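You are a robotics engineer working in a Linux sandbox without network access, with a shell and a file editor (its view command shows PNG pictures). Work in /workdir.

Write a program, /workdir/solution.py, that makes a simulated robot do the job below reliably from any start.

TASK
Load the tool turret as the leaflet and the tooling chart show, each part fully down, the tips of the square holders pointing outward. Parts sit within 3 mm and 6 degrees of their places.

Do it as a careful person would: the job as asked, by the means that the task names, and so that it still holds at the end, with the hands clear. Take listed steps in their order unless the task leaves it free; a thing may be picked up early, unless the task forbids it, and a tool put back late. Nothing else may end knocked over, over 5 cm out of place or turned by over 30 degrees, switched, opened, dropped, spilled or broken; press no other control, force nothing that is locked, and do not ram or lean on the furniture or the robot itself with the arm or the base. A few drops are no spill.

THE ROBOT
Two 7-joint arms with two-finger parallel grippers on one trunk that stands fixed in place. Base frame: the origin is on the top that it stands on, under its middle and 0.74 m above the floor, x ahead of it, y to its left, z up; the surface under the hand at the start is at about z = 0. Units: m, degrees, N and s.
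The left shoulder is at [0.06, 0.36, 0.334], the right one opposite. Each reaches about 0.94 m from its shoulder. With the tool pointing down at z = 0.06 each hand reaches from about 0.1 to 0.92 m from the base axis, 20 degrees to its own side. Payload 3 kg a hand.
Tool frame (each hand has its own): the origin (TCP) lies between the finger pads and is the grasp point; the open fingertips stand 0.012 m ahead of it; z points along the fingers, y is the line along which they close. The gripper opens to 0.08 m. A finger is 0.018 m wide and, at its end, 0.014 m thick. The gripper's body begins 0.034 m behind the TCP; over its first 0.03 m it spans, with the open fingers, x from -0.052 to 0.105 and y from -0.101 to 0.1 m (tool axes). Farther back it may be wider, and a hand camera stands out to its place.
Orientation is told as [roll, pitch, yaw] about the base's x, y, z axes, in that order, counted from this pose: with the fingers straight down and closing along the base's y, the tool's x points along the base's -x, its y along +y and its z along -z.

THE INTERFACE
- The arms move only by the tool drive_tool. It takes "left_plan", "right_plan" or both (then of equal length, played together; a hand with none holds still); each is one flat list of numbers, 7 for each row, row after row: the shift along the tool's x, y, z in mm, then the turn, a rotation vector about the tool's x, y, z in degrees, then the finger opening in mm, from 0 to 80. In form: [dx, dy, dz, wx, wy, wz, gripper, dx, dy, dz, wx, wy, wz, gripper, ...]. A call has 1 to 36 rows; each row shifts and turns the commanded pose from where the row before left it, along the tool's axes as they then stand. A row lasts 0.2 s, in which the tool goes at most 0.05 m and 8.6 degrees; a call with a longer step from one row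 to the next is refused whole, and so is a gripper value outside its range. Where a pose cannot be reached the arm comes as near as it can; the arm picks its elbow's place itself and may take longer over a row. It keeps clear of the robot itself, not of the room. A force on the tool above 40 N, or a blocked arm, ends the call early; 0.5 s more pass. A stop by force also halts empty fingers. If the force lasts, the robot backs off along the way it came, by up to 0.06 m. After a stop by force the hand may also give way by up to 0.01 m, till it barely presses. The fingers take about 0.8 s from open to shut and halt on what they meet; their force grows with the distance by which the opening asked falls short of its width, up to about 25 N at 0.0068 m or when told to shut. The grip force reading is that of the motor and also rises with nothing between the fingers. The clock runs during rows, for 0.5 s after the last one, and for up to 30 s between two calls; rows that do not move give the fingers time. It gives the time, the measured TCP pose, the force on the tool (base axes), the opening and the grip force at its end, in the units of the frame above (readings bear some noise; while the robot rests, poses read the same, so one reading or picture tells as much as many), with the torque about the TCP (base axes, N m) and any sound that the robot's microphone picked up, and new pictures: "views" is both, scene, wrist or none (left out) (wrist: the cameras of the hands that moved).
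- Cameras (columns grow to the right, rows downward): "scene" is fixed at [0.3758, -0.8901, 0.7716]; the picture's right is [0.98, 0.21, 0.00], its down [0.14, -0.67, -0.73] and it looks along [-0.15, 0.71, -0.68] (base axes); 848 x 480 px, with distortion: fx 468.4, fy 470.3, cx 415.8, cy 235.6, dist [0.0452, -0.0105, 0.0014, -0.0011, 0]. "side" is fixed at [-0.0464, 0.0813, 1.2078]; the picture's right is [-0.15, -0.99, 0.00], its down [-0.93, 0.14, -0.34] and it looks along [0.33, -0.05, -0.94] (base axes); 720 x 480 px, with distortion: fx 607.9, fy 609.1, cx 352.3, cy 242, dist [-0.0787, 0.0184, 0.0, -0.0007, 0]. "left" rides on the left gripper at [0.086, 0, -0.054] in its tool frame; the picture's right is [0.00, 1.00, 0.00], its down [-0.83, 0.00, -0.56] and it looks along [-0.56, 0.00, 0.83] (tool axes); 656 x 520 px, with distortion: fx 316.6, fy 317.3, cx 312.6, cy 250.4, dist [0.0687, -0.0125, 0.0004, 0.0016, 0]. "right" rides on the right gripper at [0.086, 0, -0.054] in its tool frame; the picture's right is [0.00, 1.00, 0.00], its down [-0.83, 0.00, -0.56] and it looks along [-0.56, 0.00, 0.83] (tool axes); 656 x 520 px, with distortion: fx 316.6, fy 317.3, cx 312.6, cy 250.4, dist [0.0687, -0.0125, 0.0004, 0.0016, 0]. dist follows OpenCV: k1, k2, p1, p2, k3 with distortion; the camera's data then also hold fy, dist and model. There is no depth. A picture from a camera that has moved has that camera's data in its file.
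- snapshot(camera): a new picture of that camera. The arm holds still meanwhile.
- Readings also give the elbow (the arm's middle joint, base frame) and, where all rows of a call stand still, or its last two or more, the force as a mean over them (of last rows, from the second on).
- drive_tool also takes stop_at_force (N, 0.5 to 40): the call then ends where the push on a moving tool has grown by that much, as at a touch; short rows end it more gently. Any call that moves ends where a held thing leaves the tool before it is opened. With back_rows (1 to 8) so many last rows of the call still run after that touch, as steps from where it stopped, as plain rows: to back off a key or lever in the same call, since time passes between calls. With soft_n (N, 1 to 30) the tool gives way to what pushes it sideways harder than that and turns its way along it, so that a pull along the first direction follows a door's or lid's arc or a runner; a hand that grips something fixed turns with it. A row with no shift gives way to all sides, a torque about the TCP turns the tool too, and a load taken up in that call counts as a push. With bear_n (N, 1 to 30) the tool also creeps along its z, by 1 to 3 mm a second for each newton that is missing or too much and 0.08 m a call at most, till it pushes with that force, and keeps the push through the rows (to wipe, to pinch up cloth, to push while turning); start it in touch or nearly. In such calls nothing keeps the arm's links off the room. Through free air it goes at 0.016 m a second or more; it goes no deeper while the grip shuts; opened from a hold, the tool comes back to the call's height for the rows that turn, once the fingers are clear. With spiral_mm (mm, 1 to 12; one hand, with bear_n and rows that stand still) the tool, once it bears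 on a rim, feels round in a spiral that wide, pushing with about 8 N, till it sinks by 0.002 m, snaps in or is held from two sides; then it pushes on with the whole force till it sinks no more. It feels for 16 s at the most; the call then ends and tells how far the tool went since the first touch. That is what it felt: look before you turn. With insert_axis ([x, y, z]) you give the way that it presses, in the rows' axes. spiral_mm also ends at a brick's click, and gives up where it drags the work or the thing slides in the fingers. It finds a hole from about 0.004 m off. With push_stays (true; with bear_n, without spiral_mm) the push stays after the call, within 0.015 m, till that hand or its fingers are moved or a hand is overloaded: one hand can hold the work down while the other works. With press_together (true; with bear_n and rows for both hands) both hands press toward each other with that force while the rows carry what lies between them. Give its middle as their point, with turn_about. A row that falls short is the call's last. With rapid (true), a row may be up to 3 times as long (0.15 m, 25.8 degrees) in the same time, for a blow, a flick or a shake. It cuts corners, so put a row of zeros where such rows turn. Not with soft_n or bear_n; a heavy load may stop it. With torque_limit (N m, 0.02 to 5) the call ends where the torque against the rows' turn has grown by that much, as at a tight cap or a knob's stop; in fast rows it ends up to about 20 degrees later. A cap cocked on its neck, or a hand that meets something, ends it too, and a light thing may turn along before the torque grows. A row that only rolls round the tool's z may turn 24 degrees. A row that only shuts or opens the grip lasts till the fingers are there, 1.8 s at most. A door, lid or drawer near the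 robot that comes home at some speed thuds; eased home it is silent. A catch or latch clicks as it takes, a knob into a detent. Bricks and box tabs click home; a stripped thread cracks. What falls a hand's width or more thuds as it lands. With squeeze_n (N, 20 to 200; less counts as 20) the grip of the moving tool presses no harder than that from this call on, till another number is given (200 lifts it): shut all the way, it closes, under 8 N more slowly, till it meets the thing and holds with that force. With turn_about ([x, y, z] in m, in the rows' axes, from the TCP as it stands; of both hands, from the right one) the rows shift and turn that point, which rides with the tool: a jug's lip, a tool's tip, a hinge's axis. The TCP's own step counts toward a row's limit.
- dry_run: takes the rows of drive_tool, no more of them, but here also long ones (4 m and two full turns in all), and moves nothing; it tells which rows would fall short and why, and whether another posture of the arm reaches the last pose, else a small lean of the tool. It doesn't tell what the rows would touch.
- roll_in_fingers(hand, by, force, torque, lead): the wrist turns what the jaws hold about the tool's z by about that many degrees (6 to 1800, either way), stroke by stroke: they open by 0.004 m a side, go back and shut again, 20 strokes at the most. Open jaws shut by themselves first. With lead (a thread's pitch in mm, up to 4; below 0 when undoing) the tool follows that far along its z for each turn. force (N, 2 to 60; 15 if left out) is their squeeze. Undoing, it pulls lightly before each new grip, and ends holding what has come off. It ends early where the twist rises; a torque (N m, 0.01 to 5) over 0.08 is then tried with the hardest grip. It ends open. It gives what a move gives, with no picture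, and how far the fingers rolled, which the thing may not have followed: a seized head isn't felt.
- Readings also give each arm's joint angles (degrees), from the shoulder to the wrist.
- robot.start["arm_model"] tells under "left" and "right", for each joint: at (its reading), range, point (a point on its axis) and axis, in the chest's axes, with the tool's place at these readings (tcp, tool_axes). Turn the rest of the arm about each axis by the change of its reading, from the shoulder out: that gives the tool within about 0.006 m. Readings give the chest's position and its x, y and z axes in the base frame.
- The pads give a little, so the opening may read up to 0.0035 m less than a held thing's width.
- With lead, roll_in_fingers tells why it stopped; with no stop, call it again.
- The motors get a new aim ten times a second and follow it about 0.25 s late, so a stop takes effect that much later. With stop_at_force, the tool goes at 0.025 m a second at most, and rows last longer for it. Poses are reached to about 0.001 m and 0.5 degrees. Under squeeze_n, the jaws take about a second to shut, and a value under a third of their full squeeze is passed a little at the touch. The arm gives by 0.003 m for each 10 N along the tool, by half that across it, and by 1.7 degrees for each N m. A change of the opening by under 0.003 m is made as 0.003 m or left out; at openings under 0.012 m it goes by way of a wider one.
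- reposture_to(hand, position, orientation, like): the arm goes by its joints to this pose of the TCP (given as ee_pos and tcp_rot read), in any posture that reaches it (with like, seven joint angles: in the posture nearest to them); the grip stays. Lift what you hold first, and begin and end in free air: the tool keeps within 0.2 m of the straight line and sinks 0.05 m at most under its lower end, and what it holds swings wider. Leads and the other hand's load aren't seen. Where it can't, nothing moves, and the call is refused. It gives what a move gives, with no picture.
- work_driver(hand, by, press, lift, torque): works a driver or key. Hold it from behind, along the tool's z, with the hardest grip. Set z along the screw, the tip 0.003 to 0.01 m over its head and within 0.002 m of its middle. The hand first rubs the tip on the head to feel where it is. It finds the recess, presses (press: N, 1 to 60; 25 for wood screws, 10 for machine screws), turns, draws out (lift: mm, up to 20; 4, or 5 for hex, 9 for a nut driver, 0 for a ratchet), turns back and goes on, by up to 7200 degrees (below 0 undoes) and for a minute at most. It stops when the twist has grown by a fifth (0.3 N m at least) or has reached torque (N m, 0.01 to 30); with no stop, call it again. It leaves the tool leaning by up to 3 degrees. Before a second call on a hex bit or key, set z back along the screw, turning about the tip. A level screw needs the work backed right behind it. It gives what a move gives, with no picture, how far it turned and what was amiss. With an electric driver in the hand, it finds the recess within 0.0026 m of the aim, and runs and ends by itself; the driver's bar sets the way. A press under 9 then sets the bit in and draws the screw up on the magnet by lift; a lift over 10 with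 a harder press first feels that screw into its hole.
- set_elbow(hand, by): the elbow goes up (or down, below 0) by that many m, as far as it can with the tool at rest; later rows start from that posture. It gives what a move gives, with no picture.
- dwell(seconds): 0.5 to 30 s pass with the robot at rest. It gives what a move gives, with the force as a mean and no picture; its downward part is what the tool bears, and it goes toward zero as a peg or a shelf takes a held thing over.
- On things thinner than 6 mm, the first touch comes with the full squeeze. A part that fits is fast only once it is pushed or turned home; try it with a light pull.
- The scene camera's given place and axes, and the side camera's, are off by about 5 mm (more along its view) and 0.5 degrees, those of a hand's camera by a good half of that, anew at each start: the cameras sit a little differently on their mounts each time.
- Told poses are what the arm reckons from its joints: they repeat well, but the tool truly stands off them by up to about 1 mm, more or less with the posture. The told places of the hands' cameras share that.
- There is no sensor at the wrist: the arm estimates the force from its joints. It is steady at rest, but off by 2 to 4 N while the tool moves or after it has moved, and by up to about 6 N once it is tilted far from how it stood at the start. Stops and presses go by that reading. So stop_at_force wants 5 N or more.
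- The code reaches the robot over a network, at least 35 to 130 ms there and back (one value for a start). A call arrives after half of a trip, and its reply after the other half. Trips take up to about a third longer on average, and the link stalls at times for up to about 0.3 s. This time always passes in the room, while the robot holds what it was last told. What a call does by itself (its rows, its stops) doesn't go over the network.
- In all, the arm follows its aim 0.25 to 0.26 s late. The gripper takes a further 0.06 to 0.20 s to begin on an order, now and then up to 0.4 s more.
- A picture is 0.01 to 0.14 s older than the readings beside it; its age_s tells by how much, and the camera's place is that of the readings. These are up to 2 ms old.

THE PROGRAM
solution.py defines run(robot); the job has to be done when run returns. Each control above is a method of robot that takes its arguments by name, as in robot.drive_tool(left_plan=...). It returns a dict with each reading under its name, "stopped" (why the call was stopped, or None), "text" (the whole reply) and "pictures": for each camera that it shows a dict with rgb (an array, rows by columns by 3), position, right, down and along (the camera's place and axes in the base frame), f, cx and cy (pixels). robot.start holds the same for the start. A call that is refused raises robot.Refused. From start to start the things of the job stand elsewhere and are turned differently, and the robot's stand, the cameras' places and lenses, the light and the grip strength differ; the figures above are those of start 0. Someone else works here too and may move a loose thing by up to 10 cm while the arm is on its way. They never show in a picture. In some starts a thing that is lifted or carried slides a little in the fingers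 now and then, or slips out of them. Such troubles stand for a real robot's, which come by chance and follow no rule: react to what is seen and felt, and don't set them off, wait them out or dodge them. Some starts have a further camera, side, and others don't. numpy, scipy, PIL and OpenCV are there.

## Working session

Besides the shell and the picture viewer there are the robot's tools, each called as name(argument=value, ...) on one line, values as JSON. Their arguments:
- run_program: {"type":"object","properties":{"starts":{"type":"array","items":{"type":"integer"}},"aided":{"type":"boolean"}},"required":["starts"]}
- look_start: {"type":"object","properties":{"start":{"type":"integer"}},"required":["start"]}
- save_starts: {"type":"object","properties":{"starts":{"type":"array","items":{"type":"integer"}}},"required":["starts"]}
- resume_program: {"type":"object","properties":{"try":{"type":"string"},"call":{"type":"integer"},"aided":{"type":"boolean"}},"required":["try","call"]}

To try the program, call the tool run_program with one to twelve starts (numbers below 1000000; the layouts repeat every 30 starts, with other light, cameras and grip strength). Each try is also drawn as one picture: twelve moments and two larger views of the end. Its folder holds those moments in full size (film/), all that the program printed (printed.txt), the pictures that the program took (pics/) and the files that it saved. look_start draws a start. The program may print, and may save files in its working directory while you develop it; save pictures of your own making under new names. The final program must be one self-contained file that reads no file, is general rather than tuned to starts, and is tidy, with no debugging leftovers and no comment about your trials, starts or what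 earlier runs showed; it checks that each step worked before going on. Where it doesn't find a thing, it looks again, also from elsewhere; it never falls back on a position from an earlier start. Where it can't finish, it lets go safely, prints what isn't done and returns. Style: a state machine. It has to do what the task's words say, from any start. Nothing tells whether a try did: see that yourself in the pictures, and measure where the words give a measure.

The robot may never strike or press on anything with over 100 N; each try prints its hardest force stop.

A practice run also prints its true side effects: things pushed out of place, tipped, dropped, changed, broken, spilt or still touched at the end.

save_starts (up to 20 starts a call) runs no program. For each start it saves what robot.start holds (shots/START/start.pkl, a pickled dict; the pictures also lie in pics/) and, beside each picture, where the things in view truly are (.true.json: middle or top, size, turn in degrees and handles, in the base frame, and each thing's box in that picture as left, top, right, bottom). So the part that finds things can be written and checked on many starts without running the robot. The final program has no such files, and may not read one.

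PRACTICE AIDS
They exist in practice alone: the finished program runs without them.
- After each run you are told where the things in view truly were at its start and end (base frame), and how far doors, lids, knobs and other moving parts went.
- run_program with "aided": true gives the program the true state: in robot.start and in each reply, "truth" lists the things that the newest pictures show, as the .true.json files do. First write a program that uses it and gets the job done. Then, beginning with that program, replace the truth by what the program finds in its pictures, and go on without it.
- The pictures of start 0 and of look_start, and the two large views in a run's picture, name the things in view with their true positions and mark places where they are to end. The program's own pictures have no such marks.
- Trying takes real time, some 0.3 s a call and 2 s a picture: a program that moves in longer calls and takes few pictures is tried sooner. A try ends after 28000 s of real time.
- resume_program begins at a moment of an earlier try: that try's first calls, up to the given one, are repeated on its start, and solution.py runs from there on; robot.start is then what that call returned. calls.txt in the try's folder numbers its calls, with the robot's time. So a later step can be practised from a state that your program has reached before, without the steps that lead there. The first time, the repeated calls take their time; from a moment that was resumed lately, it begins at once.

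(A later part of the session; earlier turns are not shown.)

```bash
cd /workdir; rm -rf /tmp/src_bak6; cp -r src /tmp/src_bak6; cp solution.py /tmp/solution_before_tidy.py; cat src/p0_head.py src/p1_geometry.py src/p2_things.py src/p3_arm.py
```

```text
"""Load the tool turret as the leaflet and the tooling chart show.

The hand cameras survey the bench and are calibrated on the turret. A state machine then takes
the leaflet's steps in order: it plans a carry, looks closely, grips, measures the part in the
fingers, sets it down, and checks the result. Lengths are in metres, angles in radians.
"""
import contextlib
import enum
import functools
import itertools
from collections import Counter, defaultdict, namedtuple

import cv2
import numpy as np
from scipy import ndimage
from scipy.optimize import linear_sum_assignment
from scipy.sparse.csgraph import dijkstra
from scipy.spatial.transform import Rotation


# ---------------------------------------------------------------------------------- geometry

X, Y, Z = np.eye(3)
rad = np.radians
SPHERE = np.array([way / np.linalg.norm(way) for way in itertools.product((-1, 0, 1), repeat=3) if any(way)])


def turn(axis, angle):
    """Rotation matrices about the x (0), y (1) or z (2) axis; angle may be an array."""
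    angle = np.asarray(angle, float)
    i, j = (axis + 1) % 3, (axis + 2) % 3
    out = np.zeros(angle.shape + (3, 3))
    out[..., axis, axis] = 1
    out[..., i, i] = out[..., j, j] = np.cos(angle)
    out[..., j, i] = np.sin(angle)
    out[..., i, j] = -out[..., j, i]
    return out


def frame(place=(0, 0, 0), axes=np.eye(3)):
    """Homogeneous poses from places and rotation matrices, which broadcast."""
    place, axes = np.asarray(place, float), np.asarray(axes, float)
    out = np.zeros(np.broadcast_shapes(place.shape[:-1], axes.shape[:-2]) + (4, 4))
    out[..., :3, :3], out[..., :3, 3], out[..., 3, 3] = axes, place, 1
    return out


def spun(angle):
    return frame(axes=turn(2, angle))


def inverse(pose):
    axes = np.swapaxes(pose[..., :3, :3], -1, -2)
    return frame(-(axes @ pose[..., :3, 3:])[..., 0], axes)


def apply(pose, points):
    return points @ np.swapaxes(pose[..., :3, :3], -1, -2) + pose[..., None, :3, 3]


def shifted(pose, by):
    return frame(by) @ pose


def twist(six):
    """The poses given by a shift and a rotation vector."""
    six = np.asarray(six, float)
    axes = Rotation.from_rotvec(six[..., 3:].reshape(-1, 3)).as_matrix()
    return frame(six[..., :3], axes.reshape(six.shape[:-1] + (3, 3)))


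def rotvec(axes):
    return Rotation.from_matrix(axes).as_rotvec()


def norm(vectors):
    return np.sqrt((np.asarray(vectors) ** 2).sum(-1))


def angle_between(a, b):
    return np.arccos(np.clip(np.dot(a, b) / norm(a) / norm(b), -1, 1))


def between(start, end, count):
    """count poses on the straight way from start (left out) to end."""
    share = np.arange(1, count + 1)[:, None] / count
    swing = Rotation.from_rotvec(share * rotvec(start[:3, :3].T @ end[:3, :3])).as_matrix()
    return frame(start[:3, 3] + share * (end[:3, 3] - start[:3, 3]), start[:3, :3] @ swing)


def circle(radius, count=32, phase=0.0):
    angles = phase + np.arange(count) * 2 * np.pi / count
    return radius * np.c_[np.cos(angles), np.sin(angles)]


def oblong(x0, x1, y0, y1, cut=0.0):
    """Corners of a rectangle, anticlockwise, with the corners cut off by so much."""
    if not cut:
        return np.array([(x1, y0), (x1, y1), (x0, y1), (x0, y0)])
    return np.array([(x1, y0 + cut), (x1, y1 - cut), (x1 - cut, y1), (x0 + cut, y1),
                     (x0, y1 - cut), (x0, y0 + cut), (x0 + cut, y0), (x1 - cut, y0)])


def at_height(corners, z):
    return np.c_[corners, np.full(len(corners), z)]


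class Solid:
    """A cylinder (section: a radius) or a convex prism (section: corners) in its own frame."""

    def __init__(self, section, low, high, colour="any", bevels=(0.0, 0.0), pose=np.eye(4), taper=1):
        self.round = np.isscalar(section)
        self.corners = circle(section, 48) if self.round else np.asarray(section, float)
        self.radius = norm(self.corners).max()
        self.low, self.high, self.colour = low, high, colour
        self.pose, self.inward = pose, inverse(pose)
        sides = np.roll(self.corners, -1, 0) - self.corners
        self.normals = np.c_[sides[:, 1], -sides[:, 0]] / norm(sides)[:, None]
        self.offsets = (self.normals * self.corners).sum(1)
        rings = []
        for z, bevel, way in zip((low, high), bevels, (1, -taper)):
            rings.append(at_height(self.corners, z + way * bevel))
            if bevel:
                rings.append(at_height(self.corners * (1 - bevel / self.offsets.min()), z))
        self.vertices = apply(pose, np.vstack(rings))
        self.middle = (self.vertices.min(0) + self.vertices.max(0)) / 2

    def surface(self, spacing):
        """Points all over the surface."""
        def steps(a, b):
            return np.linspace(a, b, int(np.ceil(norm(np.atleast_1d(b - a)) / spacing)) + 1)
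        if self.round:
            rim = circle(self.radius, max(8, int(2 * np.pi * self.radius / spacing)))
        else:
            rim = np.vstack([steps(a, b)[:-1] for a, b in zip(self.corners, np.roll(self.corners, -1, 0))])
        grid = np.array(list(itertools.product(*map(steps, rim.min(0), rim.max(0)))))
        grid = grid[self.sideways(grid) < -spacing / 3]
        layers = [at_height(rim, z) for z in steps(self.low, self.high)]
        return apply(self.pose, np.vstack(layers + [at_height(grid, self.low), at_height(grid, self.high)]))

    def sideways(self, points):
        if self.round:
            return np.hypot(points[..., 0], points[..., 1]) - self.radius
        return functools.reduce(np.maximum, (points[..., 0] * nx + points[..., 1] * ny - offset
                                             for (nx, ny), offset in zip(self.normals, self.offsets)))

    def distance(self, points):
        points = apply(self.inward, points)
        side = self.sideways(points)
        end = np.maximum(self.low - points[..., 2], points[..., 2] - self.high)
        return np.where((side > 0) & (end > 0), np.hypot(side, end), np.maximum(side, end))

    def entry(self, cameras, rays, grown=0.0):
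        """The depth at which each ray (3, n) of cameras at these poses meets the solid, else inf."""
        cameras = (self.inward @ cameras).astype(np.float32)
        ox, oy, oz = np.moveaxis(cameras[..., :3, 3:], -2, 0)
        rx, ry, rz = np.moveaxis(cameras[..., :3, :3], -2, 0) @ rays + 1e-9
        ends = [(float(z) - oz) / rz for z in (self.low - grown, self.high + grown)]
        near, far = np.minimum(*ends), np.maximum(*ends)
        if self.round:
            a, b = rx * rx + ry * ry, ox * rx + oy * ry
            root = np.sqrt(np.maximum(b * b - a * (ox * ox + oy * oy - float(self.radius + grown) ** 2), 0))
            near, far = np.maximum(near, (-b - root) / a), np.minimum(far, (root - b) / a)
        else:
            for (nx, ny), offset in zip(self.normals.tolist(), self.offsets.tolist()):
                rate = rx * nx + ry * ny + 3e-13
                reach = (offset + grown - ox * nx - oy * ny) / rate
                near = np.maximum(near, reach * (rate < 0))
                far = np.minimum(far, np.where(rate > 0, reach, np.inf))
        return np.where((near < far) & (near > 0) & (self.high - self.low > -2 * grown), near, np.inf)


def box(x0, x1, y0, y1, low, high, colour="any"):
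    return Solid(oblong(x0, x1, y0, y1), low, high, colour)


def profile_xz(corners, half_width, colour="any"):
    """A prism whose section lies in the x-z plane."""
    return Solid(corners, -half_width, half_width, colour, pose=frame(axes=turn(0, np.pi / 2)))


# ---------------------------------------------------------------------- the things of the job

Socket = namedtuple("Socket", "x y top floor radius")
Hold = namedtuple("Hold", "width heights offsets ways", defaults=((0.0, 0.0045, 0.008), (np.eye(3),)))
CROSSWISE, ENDWISE = turn(2, np.pi / 2), turn(0, np.pi / 2)   # the fingers close along the part's x or z, not its y


class Kind:
    """The shape of a sort of thing. Its z axis points up when it stands, from its foot at 0.

    key is the solid that shows best, faces are flat shapes on the solids, lying gives tilt and spin
    of the other ways in which it can rest, and guards are zones that the robot will not enter.
    """

    def __init__(self, name, solids, key=0, faces=(), sockets=(), holds=(), lying=(), guards=()):
        self.name, self.solids, self.faces, self.sockets, self.holds = name, solids, list(faces), sockets, holds
        self.symmetric = all(solid.round for solid in solids)
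        self.rests = [turn(1, rad(tilt)) @ turn(2, rad(spin)) for tilt, spin in [(0, 0), *lying]]
        self.vertices = np.vstack([solid.vertices for solid in solids + self.faces])
        self.length = self.vertices[:, 2].max()
        self.middle = Z * self.length / 2
        self.end_for_end = frame(Z * self.length, turn(0, np.pi))
        self.size = norm(self.vertices - self.middle).max()
        self.shank, self.key, self.guards = solids[0], solids[key], list(guards)

    def surface(self):
        return np.vstack([solid.surface(0.008) for solid in self.solids])

    def resting(self, xy, axes, level=0.0):
        """Poses with the key solid over xy and the lowest point at that level."""
        place = -(axes @ self.key.middle)
        place[..., :2] += xy
        place[..., 2] = level - (axes[..., 2, :] @ self.vertices.T).min(-1)
        return frame(place, axes)


def face(section, z, colour, xy=(0, 0)):
    return Solid(section, z, z + 0.0002, colour, pose=frame((*xy, 0)))


def shank(length, colour="steel bench dark", radius=0.01):
    return Solid(radius, 0, length, colour, (0.001, 0))


ROUND = Kind("round holder", [shank(0.032), Solid(0.0195, 0.032, 0.068, "black dark navy", (0.001, 0.001))], 1,
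             faces=[face(0.0188, 0.0679, "black sheen"), face(0.0108, 0.068, "dark")],
             sockets=[Socket(0, 0, 0.068, 0.04, 0.0108)],
             holds=[Hold(0.039, (0.054, 0.06, 0.046, 0.038)), Hold(0.02, (0.012, 0.004)), Hold(0.068, (0.034,), ways=[ENDWISE])],
             lying=[(90, 0), (180, 0)])
SQUARE = Kind("square holder",
              [shank(0.032), Solid(oblong(-0.02, 0.02, -0.02, 0.02, 0.0015), 0.032, 0.062, "grey black dark navy", (0.001, 0.001)),
               box(0.02, 0.04, -0.006, 0.006, 0.047, 0.059, "black dark"),
               Solid([(0.034, -0.005), (0.04, -0.005), (0.044, 0.005), (0.034, 0.005)], 0.059, 0.062, "gold")], 1,
              faces=[face(oblong(-0.019, 0.019, -0.019, 0.019), 0.062, "grey")]
              + [face(0.004, 0.064, "black", (x, 0)) for x in (-0.009, 0.009)],
              holds=[Hold(0.04, (0.049, 0.055, 0.06), (0.0, 0.008)), Hold(0.04, (0.037, 0.047, 0.056), (0.016, 0.019, 0.022), [CROSSWISE]),
                     Hold(0.012, (0.053, 0.059), (0.032,)), Hold(0.02, (0.012,), (0.0,), [np.eye(3), CROSSWISE]),
                     Hold(0.064, (0.032,), (0.0,), [ENDWISE])],
              lying=[(90, 90), (90, 180), (90, 270), (180, 0)])
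STOPPER = Kind("red stopper", [Solid(0.01, 0, 0.02, "red", (0.0018, 0)), Solid(0.017, 0.02, 0.025, "red", (0.0006, 0.0006)),
                               Solid(0.01, 0.025, 0.044, "red", (0, 0.0018))], 1,
               holds=[Hold(0.02, (0.037, 0.04, 0.043)), Hold(0.02, (0.008, 0.005, 0.002)), Hold(0.044, (0.022,), ways=[ENDWISE])],
               lying=[(70, 0), (90, 0), (180, 0)])
SLEEVE = Kind("sleeve", [shank(0.026, "gold"), Solid(0.014, 0.026, 0.038, "gold", (0.0005, 0.001))], 1,
              faces=[face(0.0068, 0.038, "brown")], sockets=[Socket(0, 0, 0.038, -0.002, 0.0068)],
              holds=[Hold(0.028, (0.0375, 0.041, 0.033)), Hold(0.02, (0.008, 0.002)), Hold(0.038, (0.019,), ways=[ENDWISE])],
              lying=[(81, 0), (180, 0)])
STOP = Kind("stock stop", [shank(0.046), Solid(0.016, 0.046, 0.068, "blue", (0.0005, 0.003))], 1,
            holds=[Hold(0.032, (0.056, 0.062, 0.05)), Hold(0.02, (0.028, 0.014, 0.004)), Hold(0.068, (0.034,), ways=[ENDWISE])],
            lying=[(83, 0), (180, 0)])
DRILL = Kind("twist drill", [Solid(0.006, 0, 0.116, "black", (0.001, 0.003))],
             holds=[Hold(0.012, (0.091, 0.1, 0.075, 0.055, 0.108, 0.032, 0.01))], lying=[(90, 0)])
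REAMER = Kind("reamer", [shank(0.06, "steel cream", 0.006), Solid(0.0065, 0.06, 0.09, "steel black")],
              holds=[Hold(0.013, (0.066, 0.076, 0.085)), Hold(0.012, (0.045, 0.025, 0.007))], lying=[(90, 0)])
BORING_BAR = Kind("boring bar", [Solid(0.01, 0, 0.052, "steel cream", (0.001, 0.003), taper=3),
                                 Solid(0.007, 0.052, 0.08, "steel"), Solid(0.007, 0.08, 0.088, "gold"),
                                 Solid(0.007, 0.088, 0.092, "steel", (0, 0.0015))],
                  holds=[Hold(0.014, (0.068, 0.078, 0.086)), Hold(0.02, (0.038, 0.022, 0.007))], lying=[(90, 0)])
RODS = [DRILL, BORING_BAR, REAMER]

# A stopper looks the same either way up, but for its flange, which lies half a millimetre toward the knob.
PIN = Kind("stopper's pin", [Solid(0.01, 0, 0.044, "red", (0.0018, 0.0018))],
           faces=[face(*ring, "red") for ring in ((0.0082, -0.0002), (0.01, 0.0017), (0.01, 0.0421), (0.0082, 0.044))])
FLANGE = Kind("stopper's flange", [Solid(0.017, 0.0195, 0.0245, "red", (0.0006, 0.0006))])

# A square holder looks the same from four sides, but for its tip.
BLOCK, TIP = Kind("square holder's block", SQUARE.solids[:2]), Kind("square holder's tip", SQUARE.solids[2:])

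# The leaflet's steps 2 to 5 with the chart's stations, numbered anticlockwise from the arrow.
STEPS = [[(SQUARE, 1), (SQUARE, 6), (STOPPER, 3), (STOPPER, 8)],
         [(ROUND, 2), (ROUND, 4), (ROUND, 5), (ROUND, 7)],
         [(SLEEVE, 2), (SLEEVE, 5)],
         [(STOP, 7), (BORING_BAR, 4), (REAMER, 5), (DRILL, 2)]]
JOBS = [job for step in STEPS for job in step]
PARTS = Counter(kind for kind, _ in JOBS)

DECK, HUB = 0.056, 0.066
STATIONS = circle(0.086, 8, np.pi)


def octagon(across):
    return circle(across / 2 / np.cos(np.pi / 8), 8, np.pi / 8)


TURRET = Kind("turret", [Solid(octagon(0.228), 0, DECK, "metal dark"), Solid(octagon(0.132), DECK, HUB, "metal"),
                         box(-0.013, 0.013, -0.135, 0.135, 0, 0.008, "blue")],
              faces=[face(octagon(0.228), DECK - 0.0001, "bright")] + [face(0.011, DECK, "black grey", xy) for xy in STATIONS]
              + [face(oblong(-0.009, 0.009, -0.009, 0.009), HUB, "paper", xy) for xy in circle(0.053, 8)]
              + [face([(-0.043, 0.0), (-0.032, -0.008), (-0.032, 0.008)], HUB, "gold")],
              sockets=[Socket(x, y, DECK, 0.018, 0.0108) for x, y in STATIONS])


def stand(name, length, width, height, holes):
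    top = oblong(-length / 2, length / 2, -width / 2, width / 2, 0.004)
    return Kind(name, [Solid(top, 0, height, "cream brown")],
                faces=[face(top, height - 0.0001, "cream")] + [face(r, height, "brown black", (x, y)) for x, y, r in holes],
                sockets=[Socket(x, y, height, 0.004, r) for x, y, r in holes])


def board(name, width):
    return Kind(name, [profile_xz([(-0.097, 0.002), (-0.093, 0), (0.058, 0.262), (0.054, 0.265)], width / 2, "paper metal")])


def prop(board):
    """What holds a board up from behind."""
    return Kind("prop", [profile_xz([(-0.09, 0), (0.1, 0), (0.062, 0.26)], board.key.high - 0.002)])


HOLDER_STAND = stand("holder stand", 0.132, 0.132, 0.038,
                     [(x, y, 0.011) for x in (-0.038, 0.038) for y in (-0.038, 0.038)])
TOOL_STAND = stand("tool stand", 0.162, 0.052, 0.032, [(-0.055, 0, 0.011), (0, 0, 0.007), (0.055, 0, 0.011)])
LEAFLET, CHART = BOARDS = board("leaflet", 0.42), board("tooling chart", 0.34)
FURNITURE = Counter({TURRET: 1, LEAFLET: 1, CHART: 1, HOLDER_STAND: 2, TOOL_STAND: 2})
MAST = Kind("camera mast", [Solid(0.052, 0, 0.08), box(-0.115, 0.078, -0.034, 0.034, 0.07, 0.105),
                            Solid(0.028, 0, 0.9, pose=frame((0, 0, 0.1), turn(1, rad(-11))))])
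FOOT = Kind("arm's foot", [Solid(0.073, 0, 0.06, "metal"), Solid(0.064, 0.06, 0.15, "metal"),
                           Solid(oblong(-0.157, 0.025, -0.097, 0.097, 0.01), 0, 0.022, "metal"),
                           Solid(oblong(-0.13, 0.03, -0.088, 0.088, 0.025), 0.022, 0.11, "metal")],
            guards=[Solid(0.094, 0, 0.17)])


class Thing:
    """A thing at a pose in the base frame."""

    def __init__(self, kind, pose=np.eye(4)):
        self.kind, self.pose = kind, pose

    @property
    def middle(self):
        return self.pose[:3, :3] @ self.kind.middle + self.pose[:3, 3]

    @property
    def axis(self):
        return self.pose[:3, 2]

    def distance(self, points, guarded=False):
        local = apply(inverse(self.pose), points)
        return np.min([solid.distance(local) for solid in self.kind.solids + self.kind.guards * guarded], 0)

    def seat(self, socket, kind):
        """The pose of a part of that kind when it is fully down in the socket."""
        wide = [solid.low for solid in kind.solids if solid.radius > socket.radius]
        depth = min([socket.top - socket.floor] + wide)
        return self.pose @ frame((socket.x, socket.y, socket.top - depth))


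def loaded(turret, placed):
    """For each job of the leaflet, its part: the one in `placed`, or else one as it is to sit."""
    parts, hosts = {}, {}
    for kind, station in JOBS:
        if station in hosts:
            pose = hosts[station].seat(hosts[station].kind.sockets[0], kind)
        else:
            socket = TURRET.sockets[station - 1]
            pose = turret.seat(socket, kind) @ spun(np.arctan2(socket.y, socket.x))
        parts[kind, station] = hosts[station] = placed.get((kind, station)) or Thing(kind, pose)
    return parts


def sits(part, pose):
    """Whether the part is at the pose, with a margin to what the task allows."""
    offset = inverse(pose) @ part.pose
    angle = angle_between(offset[:3, 2], Z) if part.kind.symmetric else norm(rotvec(offset[:3, :3]))
    return norm(apply(offset, part.kind.middle[None])[0] - part.kind.middle) < 0.0025 and angle < rad(4.5)


def fits(kind, socket):
    return 0 < socket.radius - kind.shank.radius < 0.002


def clearance(things, points, radii=0.0, enough=0.05):
    """The least gap, at most `enough`, from each set of balls (sets, balls, 3) to things and bench."""
    gaps = np.minimum((points[..., 2] - radii).min(-1), enough)
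    low, high = points.min(-2), points.max(-2)
    for thing in things:
        corners = apply(thing.pose, np.vstack([solid.vertices for solid in thing.kind.solids + thing.kind.guards]))
        near = norm(np.maximum(np.maximum(low - corners.max(0), corners.min(0) - high), 0)) < enough + np.max(radii)
        if near.any():
            gaps[near] = np.minimum(gaps[near], (thing.distance(points[near], True) - radii).min(-1))
    return gaps

# ---------------------------------------------------------------------------------- the robot

DOWN = np.diag([-1.0, 1.0, -1.0])                         # the tool's axes at roll = pitch = yaw = 0
CAMERA = frame((0.086, 0, -0.054), turn(1, rad(-34.2)) @ turn(2, np.pi / 2))
WIDEST = 0.08
PAD = 0.003                                               # the pads' middle lies so far ahead of the TCP
HAND_BODY = [Solid(oblong(-0.023, 0.023, -0.104, 0.104, 0.006), -0.125, -0.034),
             box(-0.053, -0.02, -0.019, 0.019, -0.08, -0.043),
             profile_xz([(0.098, -0.046), (0.072, -0.064), (0.086, -0.083), (0.112, -0.066)], 0.014),
             profile_xz([(0.03, -0.087), (0.03, -0.098), (0.08, -0.077), (0.076, -0.066)], 0.006),
             Solid(0.046, -0.16, -0.105), box(-0.03, 0.03, -0.1, 0.1, -0.152, -0.108)]
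BODY_POINTS = np.vstack([solid.surface(spacing) for solid, spacing
                         in zip(HAND_BODY, (0.011, 0.01, 0.01, 0.012, 0.018, 0.025))])
HAND_BALLS = np.array([(0, y, z) for y in (-0.075, -0.025, 0.025, 0.075) for z in (-0.06, -0.115)]
                      + [(0.09, 0, -0.064), (0.05, 0, -0.08), (-0.03, 0, -0.06), (0, -0.04, -0.01), (0, 0.04, -0.01)])
HAND_RADII = np.array([0.038] * 8 + [0.025, 0.025, 0.032, 0.03, 0.03])

# Balls that fill the right arm's links: the joint, from, to, radius. The left arm is its mirror image.
LINKS = [(0, (0, 0, -0.19), (0, 0, -0.12), 0.058), (0, (0, -0.02, -0.09), (0, -0.07, 0), 0.06),
         (1, (0, 0.07, 0), (0, 0.02, 0.09), 0.06), (1, (0, 0, 0.12), (0, 0, 0.23), 0.06),
         (2, (0, 0, 0.24), (0.0825, 0.052, 0.316), 0.061), (3, (0, -0.052, 0), (-0.0825, 0, 0.09), 0.061),
         (4, (0, 0, -0.28), (0, 0, -0.215), 0.058), (4, (0, 0.04, -0.18), (0, 0.085, -0.09), 0.04),
         (4, (0, 0.08, -0.03), (0, 0.06, 0), 0.052), (5, (0, 0, 0), (-0.088, 0, 0), 0.05),
         (5, (-0.088, 0, -0.045), (-0.088, 0, 0.06), 0.047)]
BALL_JOINT = np.repeat([link[0] for link in LINKS], 3)
BALL_PLACE = np.vstack([np.linspace(link[1], link[2], 3) for link in LINKS])
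BALL_RADII = np.r_[np.repeat([link[3] for link in LINKS], 3), HAND_RADII]
TRUNK, FOREARM, MOVING_LINKS = slice(0, 12), slice(21, None), slice(6, len(BALL_JOINT))
UPPER_ARM, LOWER_ARM, WRIST = np.array([0.0825, 0, 0.316]), np.array([-0.0825, 0, 0.384]), np.array([-0.088, 0, 0.207])


def fingers(opening):
    """The solids of both fingers in the tool frame."""
    solids = []
    for side in (turn(2, np.pi / 2), turn(2, -np.pi / 2)):
        pose = frame(side @ (X * opening / 2), side @ turn(0, np.pi / 2))
        solids += [Solid([(0, -0.006), (0.0145, -0.006), (0.0145, 0.012), (0, 0.012)], -0.009, 0.009, pose=pose),
                   Solid([(0.006, -0.034), (0.027, -0.034), (0.027, -0.027), (0.0145, -0.006), (0.004, -0.006)],
                         -0.0105, 0.0105, pose=pose)]
    return solids


@functools.cache
def finger_points(opening):
    return np.vstack([solid.surface(0.005) for solid in fingers(opening)])


def tool_axes(pitch, yaw):
    return turn(2, yaw) @ turn(1, pitch) @ DOWN


def looking(target, distance, yaw, dip):
    """The tool pose whose camera looks at the target, toward yaw and so far below the horizon."""
    axes = tool_axes(dip - rad(55.8), yaw) @ CAMERA[:3, :3]
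    return frame(target - distance * axes[:, 2], axes) @ inverse(CAMERA)


class Arm:
    """Kinematics and state of one arm."""

    def __init__(self, name, start):
        model = start["arm_model"][name]
        self.name = name
        self.side = 1 if name == "left" else -1
        self.shoulder = np.add(start["chest position"], model["point"][0])
        self.low, self.high = rad(model["range"]).T
        self.signs = np.array([-self.side, 1] * 3 + [-self.side])
        self.mirror = np.array([1, -self.side, 1])
        self.mount = np.eye(4)                            # correction of the camera's told pose
        self.white = None                                 # how the camera shows a grey as light as the bench
        self.asked = WIDEST                               # the opening last asked for
        self.load = None                                  # the part in the fingers, in the tool frame
        self.barred = []                                  # postures to which no way was found
        self.read(start)

    def read(self, reply):
        def value(key):
            return np.array(reply[f"{self.name}_{key}"], float)
        self.pose = frame(value("ee_pos"), Rotation.from_euler("xyz", value("tcp_rot"), True).as_matrix() @ DOWN)
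        self.joints, self.force, self.opening = rad(value("joint angles")), value("force"), float(value("width"))

    def chain(self, joints):
        """Origins and axes of the seven links; the last is the tool."""
        angles = np.moveaxis(joints * self.signs, -1, 0)
        axes = list(itertools.accumulate((turn(2 - i % 2, a) for i, a in enumerate(angles)), np.matmul))
        elbow = self.shoulder + axes[2] @ UPPER_ARM
        wrist = elbow + axes[3] @ LOWER_ARM
        shoulder = np.broadcast_to(self.shoulder, elbow.shape)
        return np.stack([shoulder] * 3 + [elbow, wrist, wrist, wrist + axes[5] @ WRIST], -2), np.stack(axes, -3)

    def tool(self, joints):
        origins, axes = self.chain(joints)
        return frame(origins[..., 6, :], axes[..., 6, :, :])

    def balls(self, joints):
        origins, axes = self.chain(joints)
        links = origins[..., BALL_JOINT, :] + np.einsum("...kij,kj->...ki", axes[..., BALL_JOINT, :, :],
                                                       BALL_PLACE * self.mirror)
        return np.concatenate([links, apply(frame(origins[..., 6, :], axes[..., 6, :, :]), HAND_BALLS)], -2)

    def slack(self, joints):
        """How far each joint is from its nearer end."""
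        return np.minimum(joints - self.low, self.high - joints)

    def postures(self, pose, count=110):
        """Joint angles that reach the pose, for a sweep of the last joint."""
        q7 = np.linspace(self.low[6], self.high[6], count) * self.signs[6]
        hand = pose[:3, :3] @ turn(2, -q7)
        span = pose[:3, 3] - hand @ WRIST - self.shoulder
        bend = (norm(span) ** 2 - UPPER_ARM @ UPPER_ARM - LOWER_ARM @ LOWER_ARM) / (2 * norm(UPPER_ARM) * norm(LOWER_ARM))
        q4 = np.arccos(np.clip(bend, -1, 1)) + angle_between(UPPER_ARM, LOWER_ARM)
        in_forearm = turn(1, -q4) @ UPPER_ARM + LOWER_ARM
        in_hand = np.einsum("nji,nj->ni", hand, span)
        sine = -in_hand[:, 1] / in_forearm[:, 0]
        valid = (abs(bend) < 1) & (abs(sine) < 1)
        first = np.arcsin(np.clip(sine, -1, 1))
        found = []
        for q5 in (first, np.copysign(np.pi, first) - first):
            q6 = np.arctan2(in_forearm[:, 0] * np.cos(q5), in_forearm[:, 2]) - np.arctan2(in_hand[:, 0], in_hand[:, 2])
            q6 = (q6 + np.pi / 2) % (2 * np.pi) - np.pi / 2
            upper = hand @ turn(1, -q6) @ turn(2, -q5) @ turn(1, -q4)
            for way in (1, -1):
                joints = self.signs * np.c_[np.arctan2(way * upper[:, 1, 2], way * upper[:, 0, 2]),
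                                            way * np.arccos(np.clip(upper[:, 2, 2], -1, 1)),
                                            np.arctan2(way * upper[:, 2, 1], -way * upper[:, 2, 0]), q4, q5, q6, q7]
                found.append(joints[valid & (self.slack(joints).min(1) > rad(1))])
        return np.vstack(found)

    def follow(self, joints, poses):
        """The joint angles along a way of the tool, from each of the given postures, with least motion."""
        path = []
        for pose in poses:
            for _ in range(2):
                origins, axes = self.chain(joints)
                lines = np.stack([axes[..., i, :, 2 - i % 2] for i in range(7)], -2) * self.signs[:, None]
                jacobian = np.concatenate([np.cross(lines, origins[..., 6:, :] - origins), lines], -1)
                error = np.concatenate([pose[..., :3, 3] - origins[..., 6, :],
                                        rotvec(pose[..., :3, :3] @ np.swapaxes(axes[..., 6, :, :], -1, -2))], -1)
                square = np.swapaxes(jacobian, -1, -2) @ jacobian + 1e-6 * np.eye(6)
                joints = joints + (jacobian @ np.linalg.solve(square, error[..., None]))[..., 0]
            path.append(joints)
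        return np.stack(path, -2)

    def own_gap(self, balls):
        """The gap between the forearm and hand and the arm's own shoulder."""
        gaps = norm(balls[..., FOREARM, None, :] - balls[..., None, TRUNK, :])
        return (gaps - BALL_RADII[FOREARM, None] - BALL_RADII[TRUNK]).min((-1, -2))
```

```bash
cd /workdir; cat src/p4_vision.py
```

```text
# ------------------------------------------------------------------------------------ vision

# Ranges of lightness, warmth and greenness: logarithms, against a grey as light as the bench.
COLOURS = {"any": ((-9, 9), (-9, 9), (-9, 9)),
           "bench": ((-1.3, 0.6), (-0.52, -0.21), (-0.1, 0.1)),
           "black": ((-9, -0.25), (-0.21, 0.35), (-0.15, 0.15)),
           "dark": ((-9, -1.0), (-0.36, 0.35), (-0.2, 0.2)),
           "navy": ((-9, -0.8), (-0.56, -0.2), (-0.15, 0.15)),
           "sheen": ((-1.2, 0.05), (-0.15, 0.1), (-0.08, 0.06)),
           "grey": ((-0.6, 0.6), (-0.21, 0.06), (-0.08, 0.06)),
           "metal": ((-1.3, 2), (-0.21, 0.11), (-0.08, 0.06)),
           "steel": ((-0.8, 2), (-0.27, 0.14), (-0.08, 0.06)),
           "bright": ((-0.35, 2), (-0.27, 0.14), (-0.08, 0.06)),
           "cream": ((-0.9, 1.1), (0.12, 0.36), (0.02, 0.13)),
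           "paper": ((0.15, 1.2), (0.0, 0.15), (-0.04, 0.04)),
           "red": ((-9, 2), (0.35, 9), (-9, -0.18)),
           "gold": ((-1.7, 2), (0.42, 9), (0.04, 9)),
           "brown": ((-9, 0.0), (0.08, 9), (-0.05, 9)),
           "blue": ((-2, 2), (-9, -0.62), (-0.15, 0.25))}
SHADES = np.array([(1 / 3, 1 / 3, 1 / 3), (1, 0, -1), (-0.5, 1, -0.5)], np.float32)
BENCH_TINT = np.exp([-0.178, 0, 0.178])

# The ways in which a pose may change, as shifts and turns of a telling size.
ON_THE_LEVEL = np.diag([1, 1, 0, 0, 0, 20.0])[[0, 1, 5]]
ANY_WAY = np.diag([1, 1, 1, 30, 30, 30.0])


@functools.cache
def flag(colours):
    """The bits that stand for the colours named."""
    return np.uint16(sum(1 << list(COLOURS).index(name) for name in colours.split()))


def moved(pose, pivot, six):
    """The pose after a turn about its point `pivot` and a shift, both along the base's axes."""
    change = twist(six)
    place = (pose[..., :3, :3] @ pivot + pose[..., :3, 3])
    return frame(place) @ change @ frame(-place) @ pose


def paint(solids, cameras, rays):
    """Depth and colour flag of the nearest solid along the rays of the cameras."""
    depth, flags = np.float32(np.inf), np.uint16(0)
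    for solid in solids:
        entry = solid.entry(cameras, rays)
        depth, flags = np.minimum(depth, entry), np.where(entry < depth, flag(solid.colour), flags)
    return depth, flags


class View:
    """An undistorted picture of a hand camera, without what the arms hide of things as far off as `reach`."""

    def __init__(self, arm, other, picture, reach):
        self.arm, self.tool = arm, arm.pose
        axes = np.column_stack([picture[key] for key in ("right", "down", "along")])
        self.told = frame(picture["position"], Rotation.from_matrix(axes).as_matrix())
        self.focal = np.array([picture["f"], picture.get("fy", picture["f"])])
        self.centre = np.array([picture["cx"], picture["cy"]])
        lens = np.vstack([np.c_[np.diag(self.focal), self.centre], Z])
        rgb = np.asarray(picture["rgb"], np.uint8)
        self.size = np.array(rgb.shape[1::-1])
        source = cv2.initUndistortRectifyMap(lens, np.array(picture.get("dist", [0] * 5), float), None, lens,
                                             rgb.shape[1::-1], cv2.CV_32FC2)[0]
        self.rgb = cv2.remap(rgb, source, None, cv2.INTER_CUBIC)
        hidden = ((source < 2) | (source > self.size - 3)).any(2).astype(np.uint8)
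        hidden[[0, -1]] = hidden[:, [0, -1]] = 1
        self.fingers = Kind("fingers", fingers(arm.opening))
        for solid in self.fingers.solids * (not arm.load) + [box(-0.024, 0.024, -0.1, 0.1, -0.036, -0.0345)]:
            corners = cv2.convexHull(self.project(apply(arm.pose, solid.vertices)).astype(np.int32))
            cv2.fillConvexPoly(hidden, corners, 1)
        balls = np.vstack([arm.balls(arm.joints)[:21], other.balls(other.joints)])
        for ball, radius in zip(balls, np.r_[BALL_RADII[:21], BALL_RADII]):
            rim = ball + radius * SPHERE
            if 0.03 < self.depth(rim).min() < reach:
                cv2.fillConvexPoly(hidden, cv2.convexHull(self.project(rim).astype(np.int32)), 1)
        self.open = cv2.dilate(hidden, np.ones((7, 7))) == 0
        self.flags = self.shades = None

    @property
    def pose(self):
        return self.told @ self.arm.mount

    def develop(self):
        """Sorts the pixels into colours, by the camera's white balance."""
        image = cv2.GaussianBlur(self.rgb.astype(np.float32), (0, 0), 0.7) / self.arm.white.astype(np.float32)
        shades = np.log(cv2.GaussianBlur(image, (0, 0), 0.7) + 0.04) @ SHADES.T
        self.flags = np.zeros(self.open.shape, np.uint16)
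        for name, ranges in COLOURS.items():
            low, high = np.array(ranges, float).T
            self.flags[self.open & (cv2.inRange(shades, low, high) > 0)] |= flag(name)
        self.shades = image @ (SHADES.T * np.float32([1, 1.5, 1.5]))

    def depth(self, points):
        return (points - self.pose[:3, 3]) @ self.pose[:3, 2]

    def project(self, points):
        pose = self.pose
        local = (points - pose[:3, 3]) @ pose[:3, :3]
        return local[..., :2] / np.maximum(local[..., 2:], 0.005) * self.focal + self.centre

    def rays(self, pixels):
        return np.vstack([((pixels - self.centre) / self.focal).T, np.ones(len(pixels))]).astype(np.float32)

    def flags_at(self, pixels):
        """Colour flags; 0 where the picture shows nothing."""
        u, v = np.moveaxis(np.clip(pixels + 0.5, 0, self.size - 1).astype(int), -1, 0)
        return self.flags[v, u]

    def across(self, things, pixels):
        """The things that may show at these pixels, each with the camera's pose in its frame."""
        for thing in things + [Thing(self.fingers, self.tool)]:
            corners = apply(thing.pose, thing.kind.vertices)
            depths, outline = self.depth(corners), self.project(corners)
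            if depths.max() > 0 and (depths.min() < 0.01 or ((outline.max(0) > pixels.min(0) - 5)
                                                             & (outline.min(0) < pixels.max(0) + 5)).all()):
                yield thing, inverse(thing.pose) @ self.pose

    def expect(self, things, pixels):
        """Depth and colour flag that the things would give at these pixels."""
        rays = self.rays(pixels)
        depth, flags = np.full(len(pixels), np.inf), np.full(len(pixels), flag("any"))
        for thing, camera in self.across(things, pixels):
            entry, colour = paint(thing.kind.solids + thing.kind.faces, camera, rays)
            colour = flag("any") if thing.kind in BOARDS else colour
            depth, flags = np.minimum(depth, entry), np.where(entry < depth, colour, flags)
        return depth, flags

    def shows(self, thing, things):
        """Whether a good share of the thing is seen, from near enough and steeply enough to place it."""
        sight = self.pose[:3, 3] - thing.middle
        if sight @ sight > 0.65 * sight[2]:
            return False
        corners = thing.kind.vertices
        points = apply(thing.pose, corners[corners[:, 2] > 0.4 * thing.kind.length])
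        pixels, depths = self.project(points), self.depth(points)
        hiding = self.expect([other for other in things if other is not thing], pixels)[0]
        return ((self.flags_at(pixels) > 0) & (depths > 0.03) & (hiding > depths - 0.003)).mean() > 0.4

    def roughness(self, rod, low, high, things):
        """How far the rod's shading between two heights departs from a plain one's; nan where it is hidden."""
        x, y, _ = apply(inverse(rod.pose), self.pose[None, :3, 3])[0]
        across, heights = np.mgrid[-0.7:0.7:9j, low:high:16j].reshape(2, -1)
        points = apply(rod.pose, turn(2, across + np.arctan2(y, x))[:, :, 0] * rod.kind.shank.radius + heights[:, None] * Z)
        pixels = self.project(points)
        seen = (self.flags_at(pixels) > 0) & (self.expect(things, pixels)[0] > self.depth(points) - 0.002)
        if seen.mean() < 0.9:
            return np.nan
        light = np.log(ndimage.map_coordinates(self.shades[..., 0], pixels[seen].T[::-1], order=1) + 0.05)
        plain = np.c_[across ** 0, across, across ** 2, heights, heights * across][seen]
        return abs(light - plain @ np.linalg.lstsq(plain, light, rcond=None)[0]).mean()

    def outline(self, thing, things):
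        """Points (in the thing's frame) on its visible edges, their normals in the picture, their colours."""
        found = []
        for solid in thing.kind.solids + thing.kind.faces:
            corners = apply(thing.pose, solid.vertices)
            if self.depth(corners).min() < 0.02:
                continue
            pixels = self.project(corners)
            loop = cv2.convexHull(pixels.astype(np.float32), returnPoints=False)[:, 0]
            loop = np.r_[loop, loop[0]]
            sides = np.diff(pixels[loop], axis=0)
            run = np.r_[0, np.cumsum(norm(sides))]
            at = np.arange(1.0, run[-1], max(3, run[-1] / 90))
            side = sides[np.searchsorted(run, at) - 1]
            found.append(np.column_stack([*(np.interp(at, run, values) for values in solid.vertices[loop].T),
                                          side[:, ::-1] * (1, -1) / norm(side)[:, None], at * 0 + flag(solid.colour)]))
        found = np.vstack(found + [np.zeros((0, 6))])
        found = found[self.flags_at(self.project(apply(thing.pose, found[:, :3]))) > 0]
        if len(found):
            points = apply(thing.pose, found[:, :3])
            pixels, limit = self.project(points), self.depth(points) - 0.001
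            visible = np.ones(len(found), bool)
            for other, camera in self.across([thing] + [other for other in things if other is not thing], pixels):
                for solid in other.kind.solids:
                    visible &= solid.entry(camera, self.rays(pixels), -0.0005 if other is thing else 0.0005) > limit
            found = found[visible]
        return found[:, :3], found[:, 3:5], found[:, 5].astype(np.uint16)


class Edges:
    """The edges that a view shows near the outline of a thing."""

    def __init__(self, view, thing, things, reach):
        self.view = view
        self.points, self.normals, colours = view.outline(thing, things)
        reach = max(2.0, reach * view.focal[0] / max(view.depth(thing.middle), 0.05))
        offsets = np.arange(-int(2 * reach) - 3, int(2 * reach) + 4) / 2
        pixels = view.project(apply(thing.pose, self.points))
        lines = pixels[:, None] + offsets[:, None] * self.normals[:, None]
        along = (self.normals[:, ::-1] * (1, -1))[:, None]
        shades = sum(ndimage.map_coordinates(view.shades, np.broadcast_arrays(
            *np.moveaxis(lines + k * along, -1, 0)[::-1, ..., None], np.arange(3)), order=1, mode="nearest")
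            for k in (-1, 0, 1)) / 3
        slopes = norm(shades[:, 2:] - shades[:, :-2])
        before, slope, after = slopes[:, :-2], slopes[:, 1:-1], slopes[:, 2:]
        inside, outside = (view.flags_at(lines[:, 2:-2] + k * self.normals[:, None]) for k in (-2, 2))
        strength = slope / (shades[:, 2:-2, 0] + 0.15)
        likeness = ((slope >= before) & (slope > after) & (inside > 0) & (outside > 0) & (strength > 0.035)
                    ) * np.where(inside & colours[:, None], 1, 0.3)
        merit = likeness * np.where(outside & colours[:, None], 0.5, 1) * np.sqrt(strength) * np.exp(-(offsets[2:-2] / reach) ** 2)
        best = np.arange(len(pixels)), merit.argmax(1)
        peak = (after - before)[best] / np.maximum(2 * (2 * slope - before - after)[best], 1e-6)
        self.found = pixels + (offsets[2:-2][best[1]] + np.clip(peak, -0.5, 0.5) / 2)[:, None] * self.normals
        self.weights = (merit[best] > 0) * np.minimum(strength[best] / 0.12, 1)
        self.likeness, self.slack = likeness[best], reach / 4

    def errors(self, pose):
        """How many pixels the edges lie outside the outline of the thing at that pose."""
        return ((self.found - self.view.project(apply(pose, self.points))) * self.normals).sum(1)

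    def met(self, pose):
        """How well, from 0 to 1, each point of that outline lies on an edge."""
        return self.weights * self.likeness * np.exp(-(self.errors(pose) / self.slack) ** 2 / 8)


def adjust(edges, poses, count):
    """Parameters, of about unit size, for which poses(parameters) make the outlines meet the edges."""
    def errors(parameters):
        return np.concatenate([edge.errors(pose) for edge, pose in zip(edges, poses(parameters))])
    weights = np.concatenate([edge.weights for edge in edges])
    slack = np.concatenate([edge.weights * 0 + edge.slack for edge in edges])
    parameters = np.zeros(count)
    start = errors(parameters)
    slopes = np.column_stack([errors(step) - start for step in np.eye(count) * 0.01]) / 0.01
    for _ in range(8):
        weighted = slopes.T * weights / (1 + ((start + slopes @ parameters) / slack) ** 2)
        parameters = -np.linalg.solve(weighted @ slopes + 2 * np.eye(count), weighted @ start)
    return parameters


def fit(thing, views, things, ways, reach=0.004):
    """Moves the thing in the given ways onto its edges; tells what share of its outline is on one."""
    for reach in np.geomspace(reach, 0.001, 4 + int(reach / 0.008))[:-1].tolist() + [0.001] * 2:
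        edges = [Edges(view, thing, things, reach) for view in views]
        def posed(parameters):
            return moved(thing.pose, thing.kind.middle, 0.004 * parameters @ ways)
        thing.pose = posed(adjust(edges, lambda parameters: itertools.repeat(posed(parameters)), len(ways)))
    met = np.concatenate([edge.met(thing.pose) for edge in edges])
    return met.sum() / (len(met) + 5)


class Patch:
    """The colours that a view shows around a place, and how far known things account for them."""

    def __init__(self, view, place, radius, grain, things):
        rim = np.clip(view.project(place + 1.1 * radius * SPHERE), 0, view.size)
        stride = grain * view.focal[0] / view.depth(place)
        pixels = np.stack(np.meshgrid(*map(np.arange, rim.min(0), rim.max(0), (stride, stride))), -1).reshape(-1, 2)
        rays, local = view.rays(pixels).T, apply(inverse(view.pose), place[None])
        pixels = pixels[(norm(np.cross(rays, local)) < radius * norm(rays)) & (view.flags_at(pixels) > 0)]
        self.camera, self.rays, self.flags = view.pose, view.rays(pixels), view.flags_at(pixels)
        self.depth, expected = view.expect(things, pixels) if len(pixels) else (np.zeros(0), self.flags)
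        shadow = (expected == flag("bench")) & (self.flags & flag("navy") > 0)
        self.explained = np.float32((self.flags & expected > 0) * np.select([expected == flag("any"), shadow], [0.7, 0.5], 1))

    def tally(self, solids, poses):
        """For each pose: how many samples it covers, matches in colour, and takes from known things."""
        depth, flags = paint(solids, inverse(poses) @ self.camera, self.rays)
        covered = depth < self.depth
        return np.array([covered.sum(-1), (covered & (flags & self.flags > 0)).sum(-1),
                         covered @ self.explained])


class Evidence:
    """Weighs poses of things near a place against the nearest views that show it."""

    def __init__(self, views, place, radius, grain, things, count):
        around = place + min(radius / 2, 0.15) * SPHERE
        shown = {view: (view.flags_at(view.project(around)) > 0).mean() for view in views if view.depth(place) > 0.04}
        self.views = sorted((view for view in shown if shown[view] > 0.3),
                            key=lambda view: norm(view.pose[:3, 3] - place) / shown[view])[:count]
        self.patches = [Patch(view, place, radius, grain, things) for view in self.views]
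        self.grain = grain

    def weigh(self, solids, poses):
        """The area that poses would newly explain, the share of it in their own area, and their colour match."""
        covered, matched, taken = sum((patch.tally(solids, poses) for patch in self.patches), np.zeros((3, len(poses))))
        return ((matched - taken - 0.15 * (covered - matched)) * self.grain ** 2,
                (matched - taken) / (covered + 8), matched / (covered + 8))

    def climb(self, kind, poses, ways, step, chance):
        """The best pose that random steps of dwindling length lead to from the given ones."""
        for keep in (6, 4, 3, 2, 2, 2, 1, 1, 1, 1):
            changes = chance.normal(0, step, (len(poses), 8 + 16 // len(poses), len(ways))) @ ways
            changes[:, 0] = 0
            tries = moved(poses[:, None], kind.key.middle, changes)
            gains = self.weigh(kind.solids + kind.faces[:2] * (kind in PARTS), tries.reshape(-1, 4, 4))[0].reshape(len(poses), -1)
            poses = tries[np.arange(len(poses)), gains.argmax(1)][np.argsort(-gains.max(1))[:keep]]
            step *= 0.76
        return poses[0]
```

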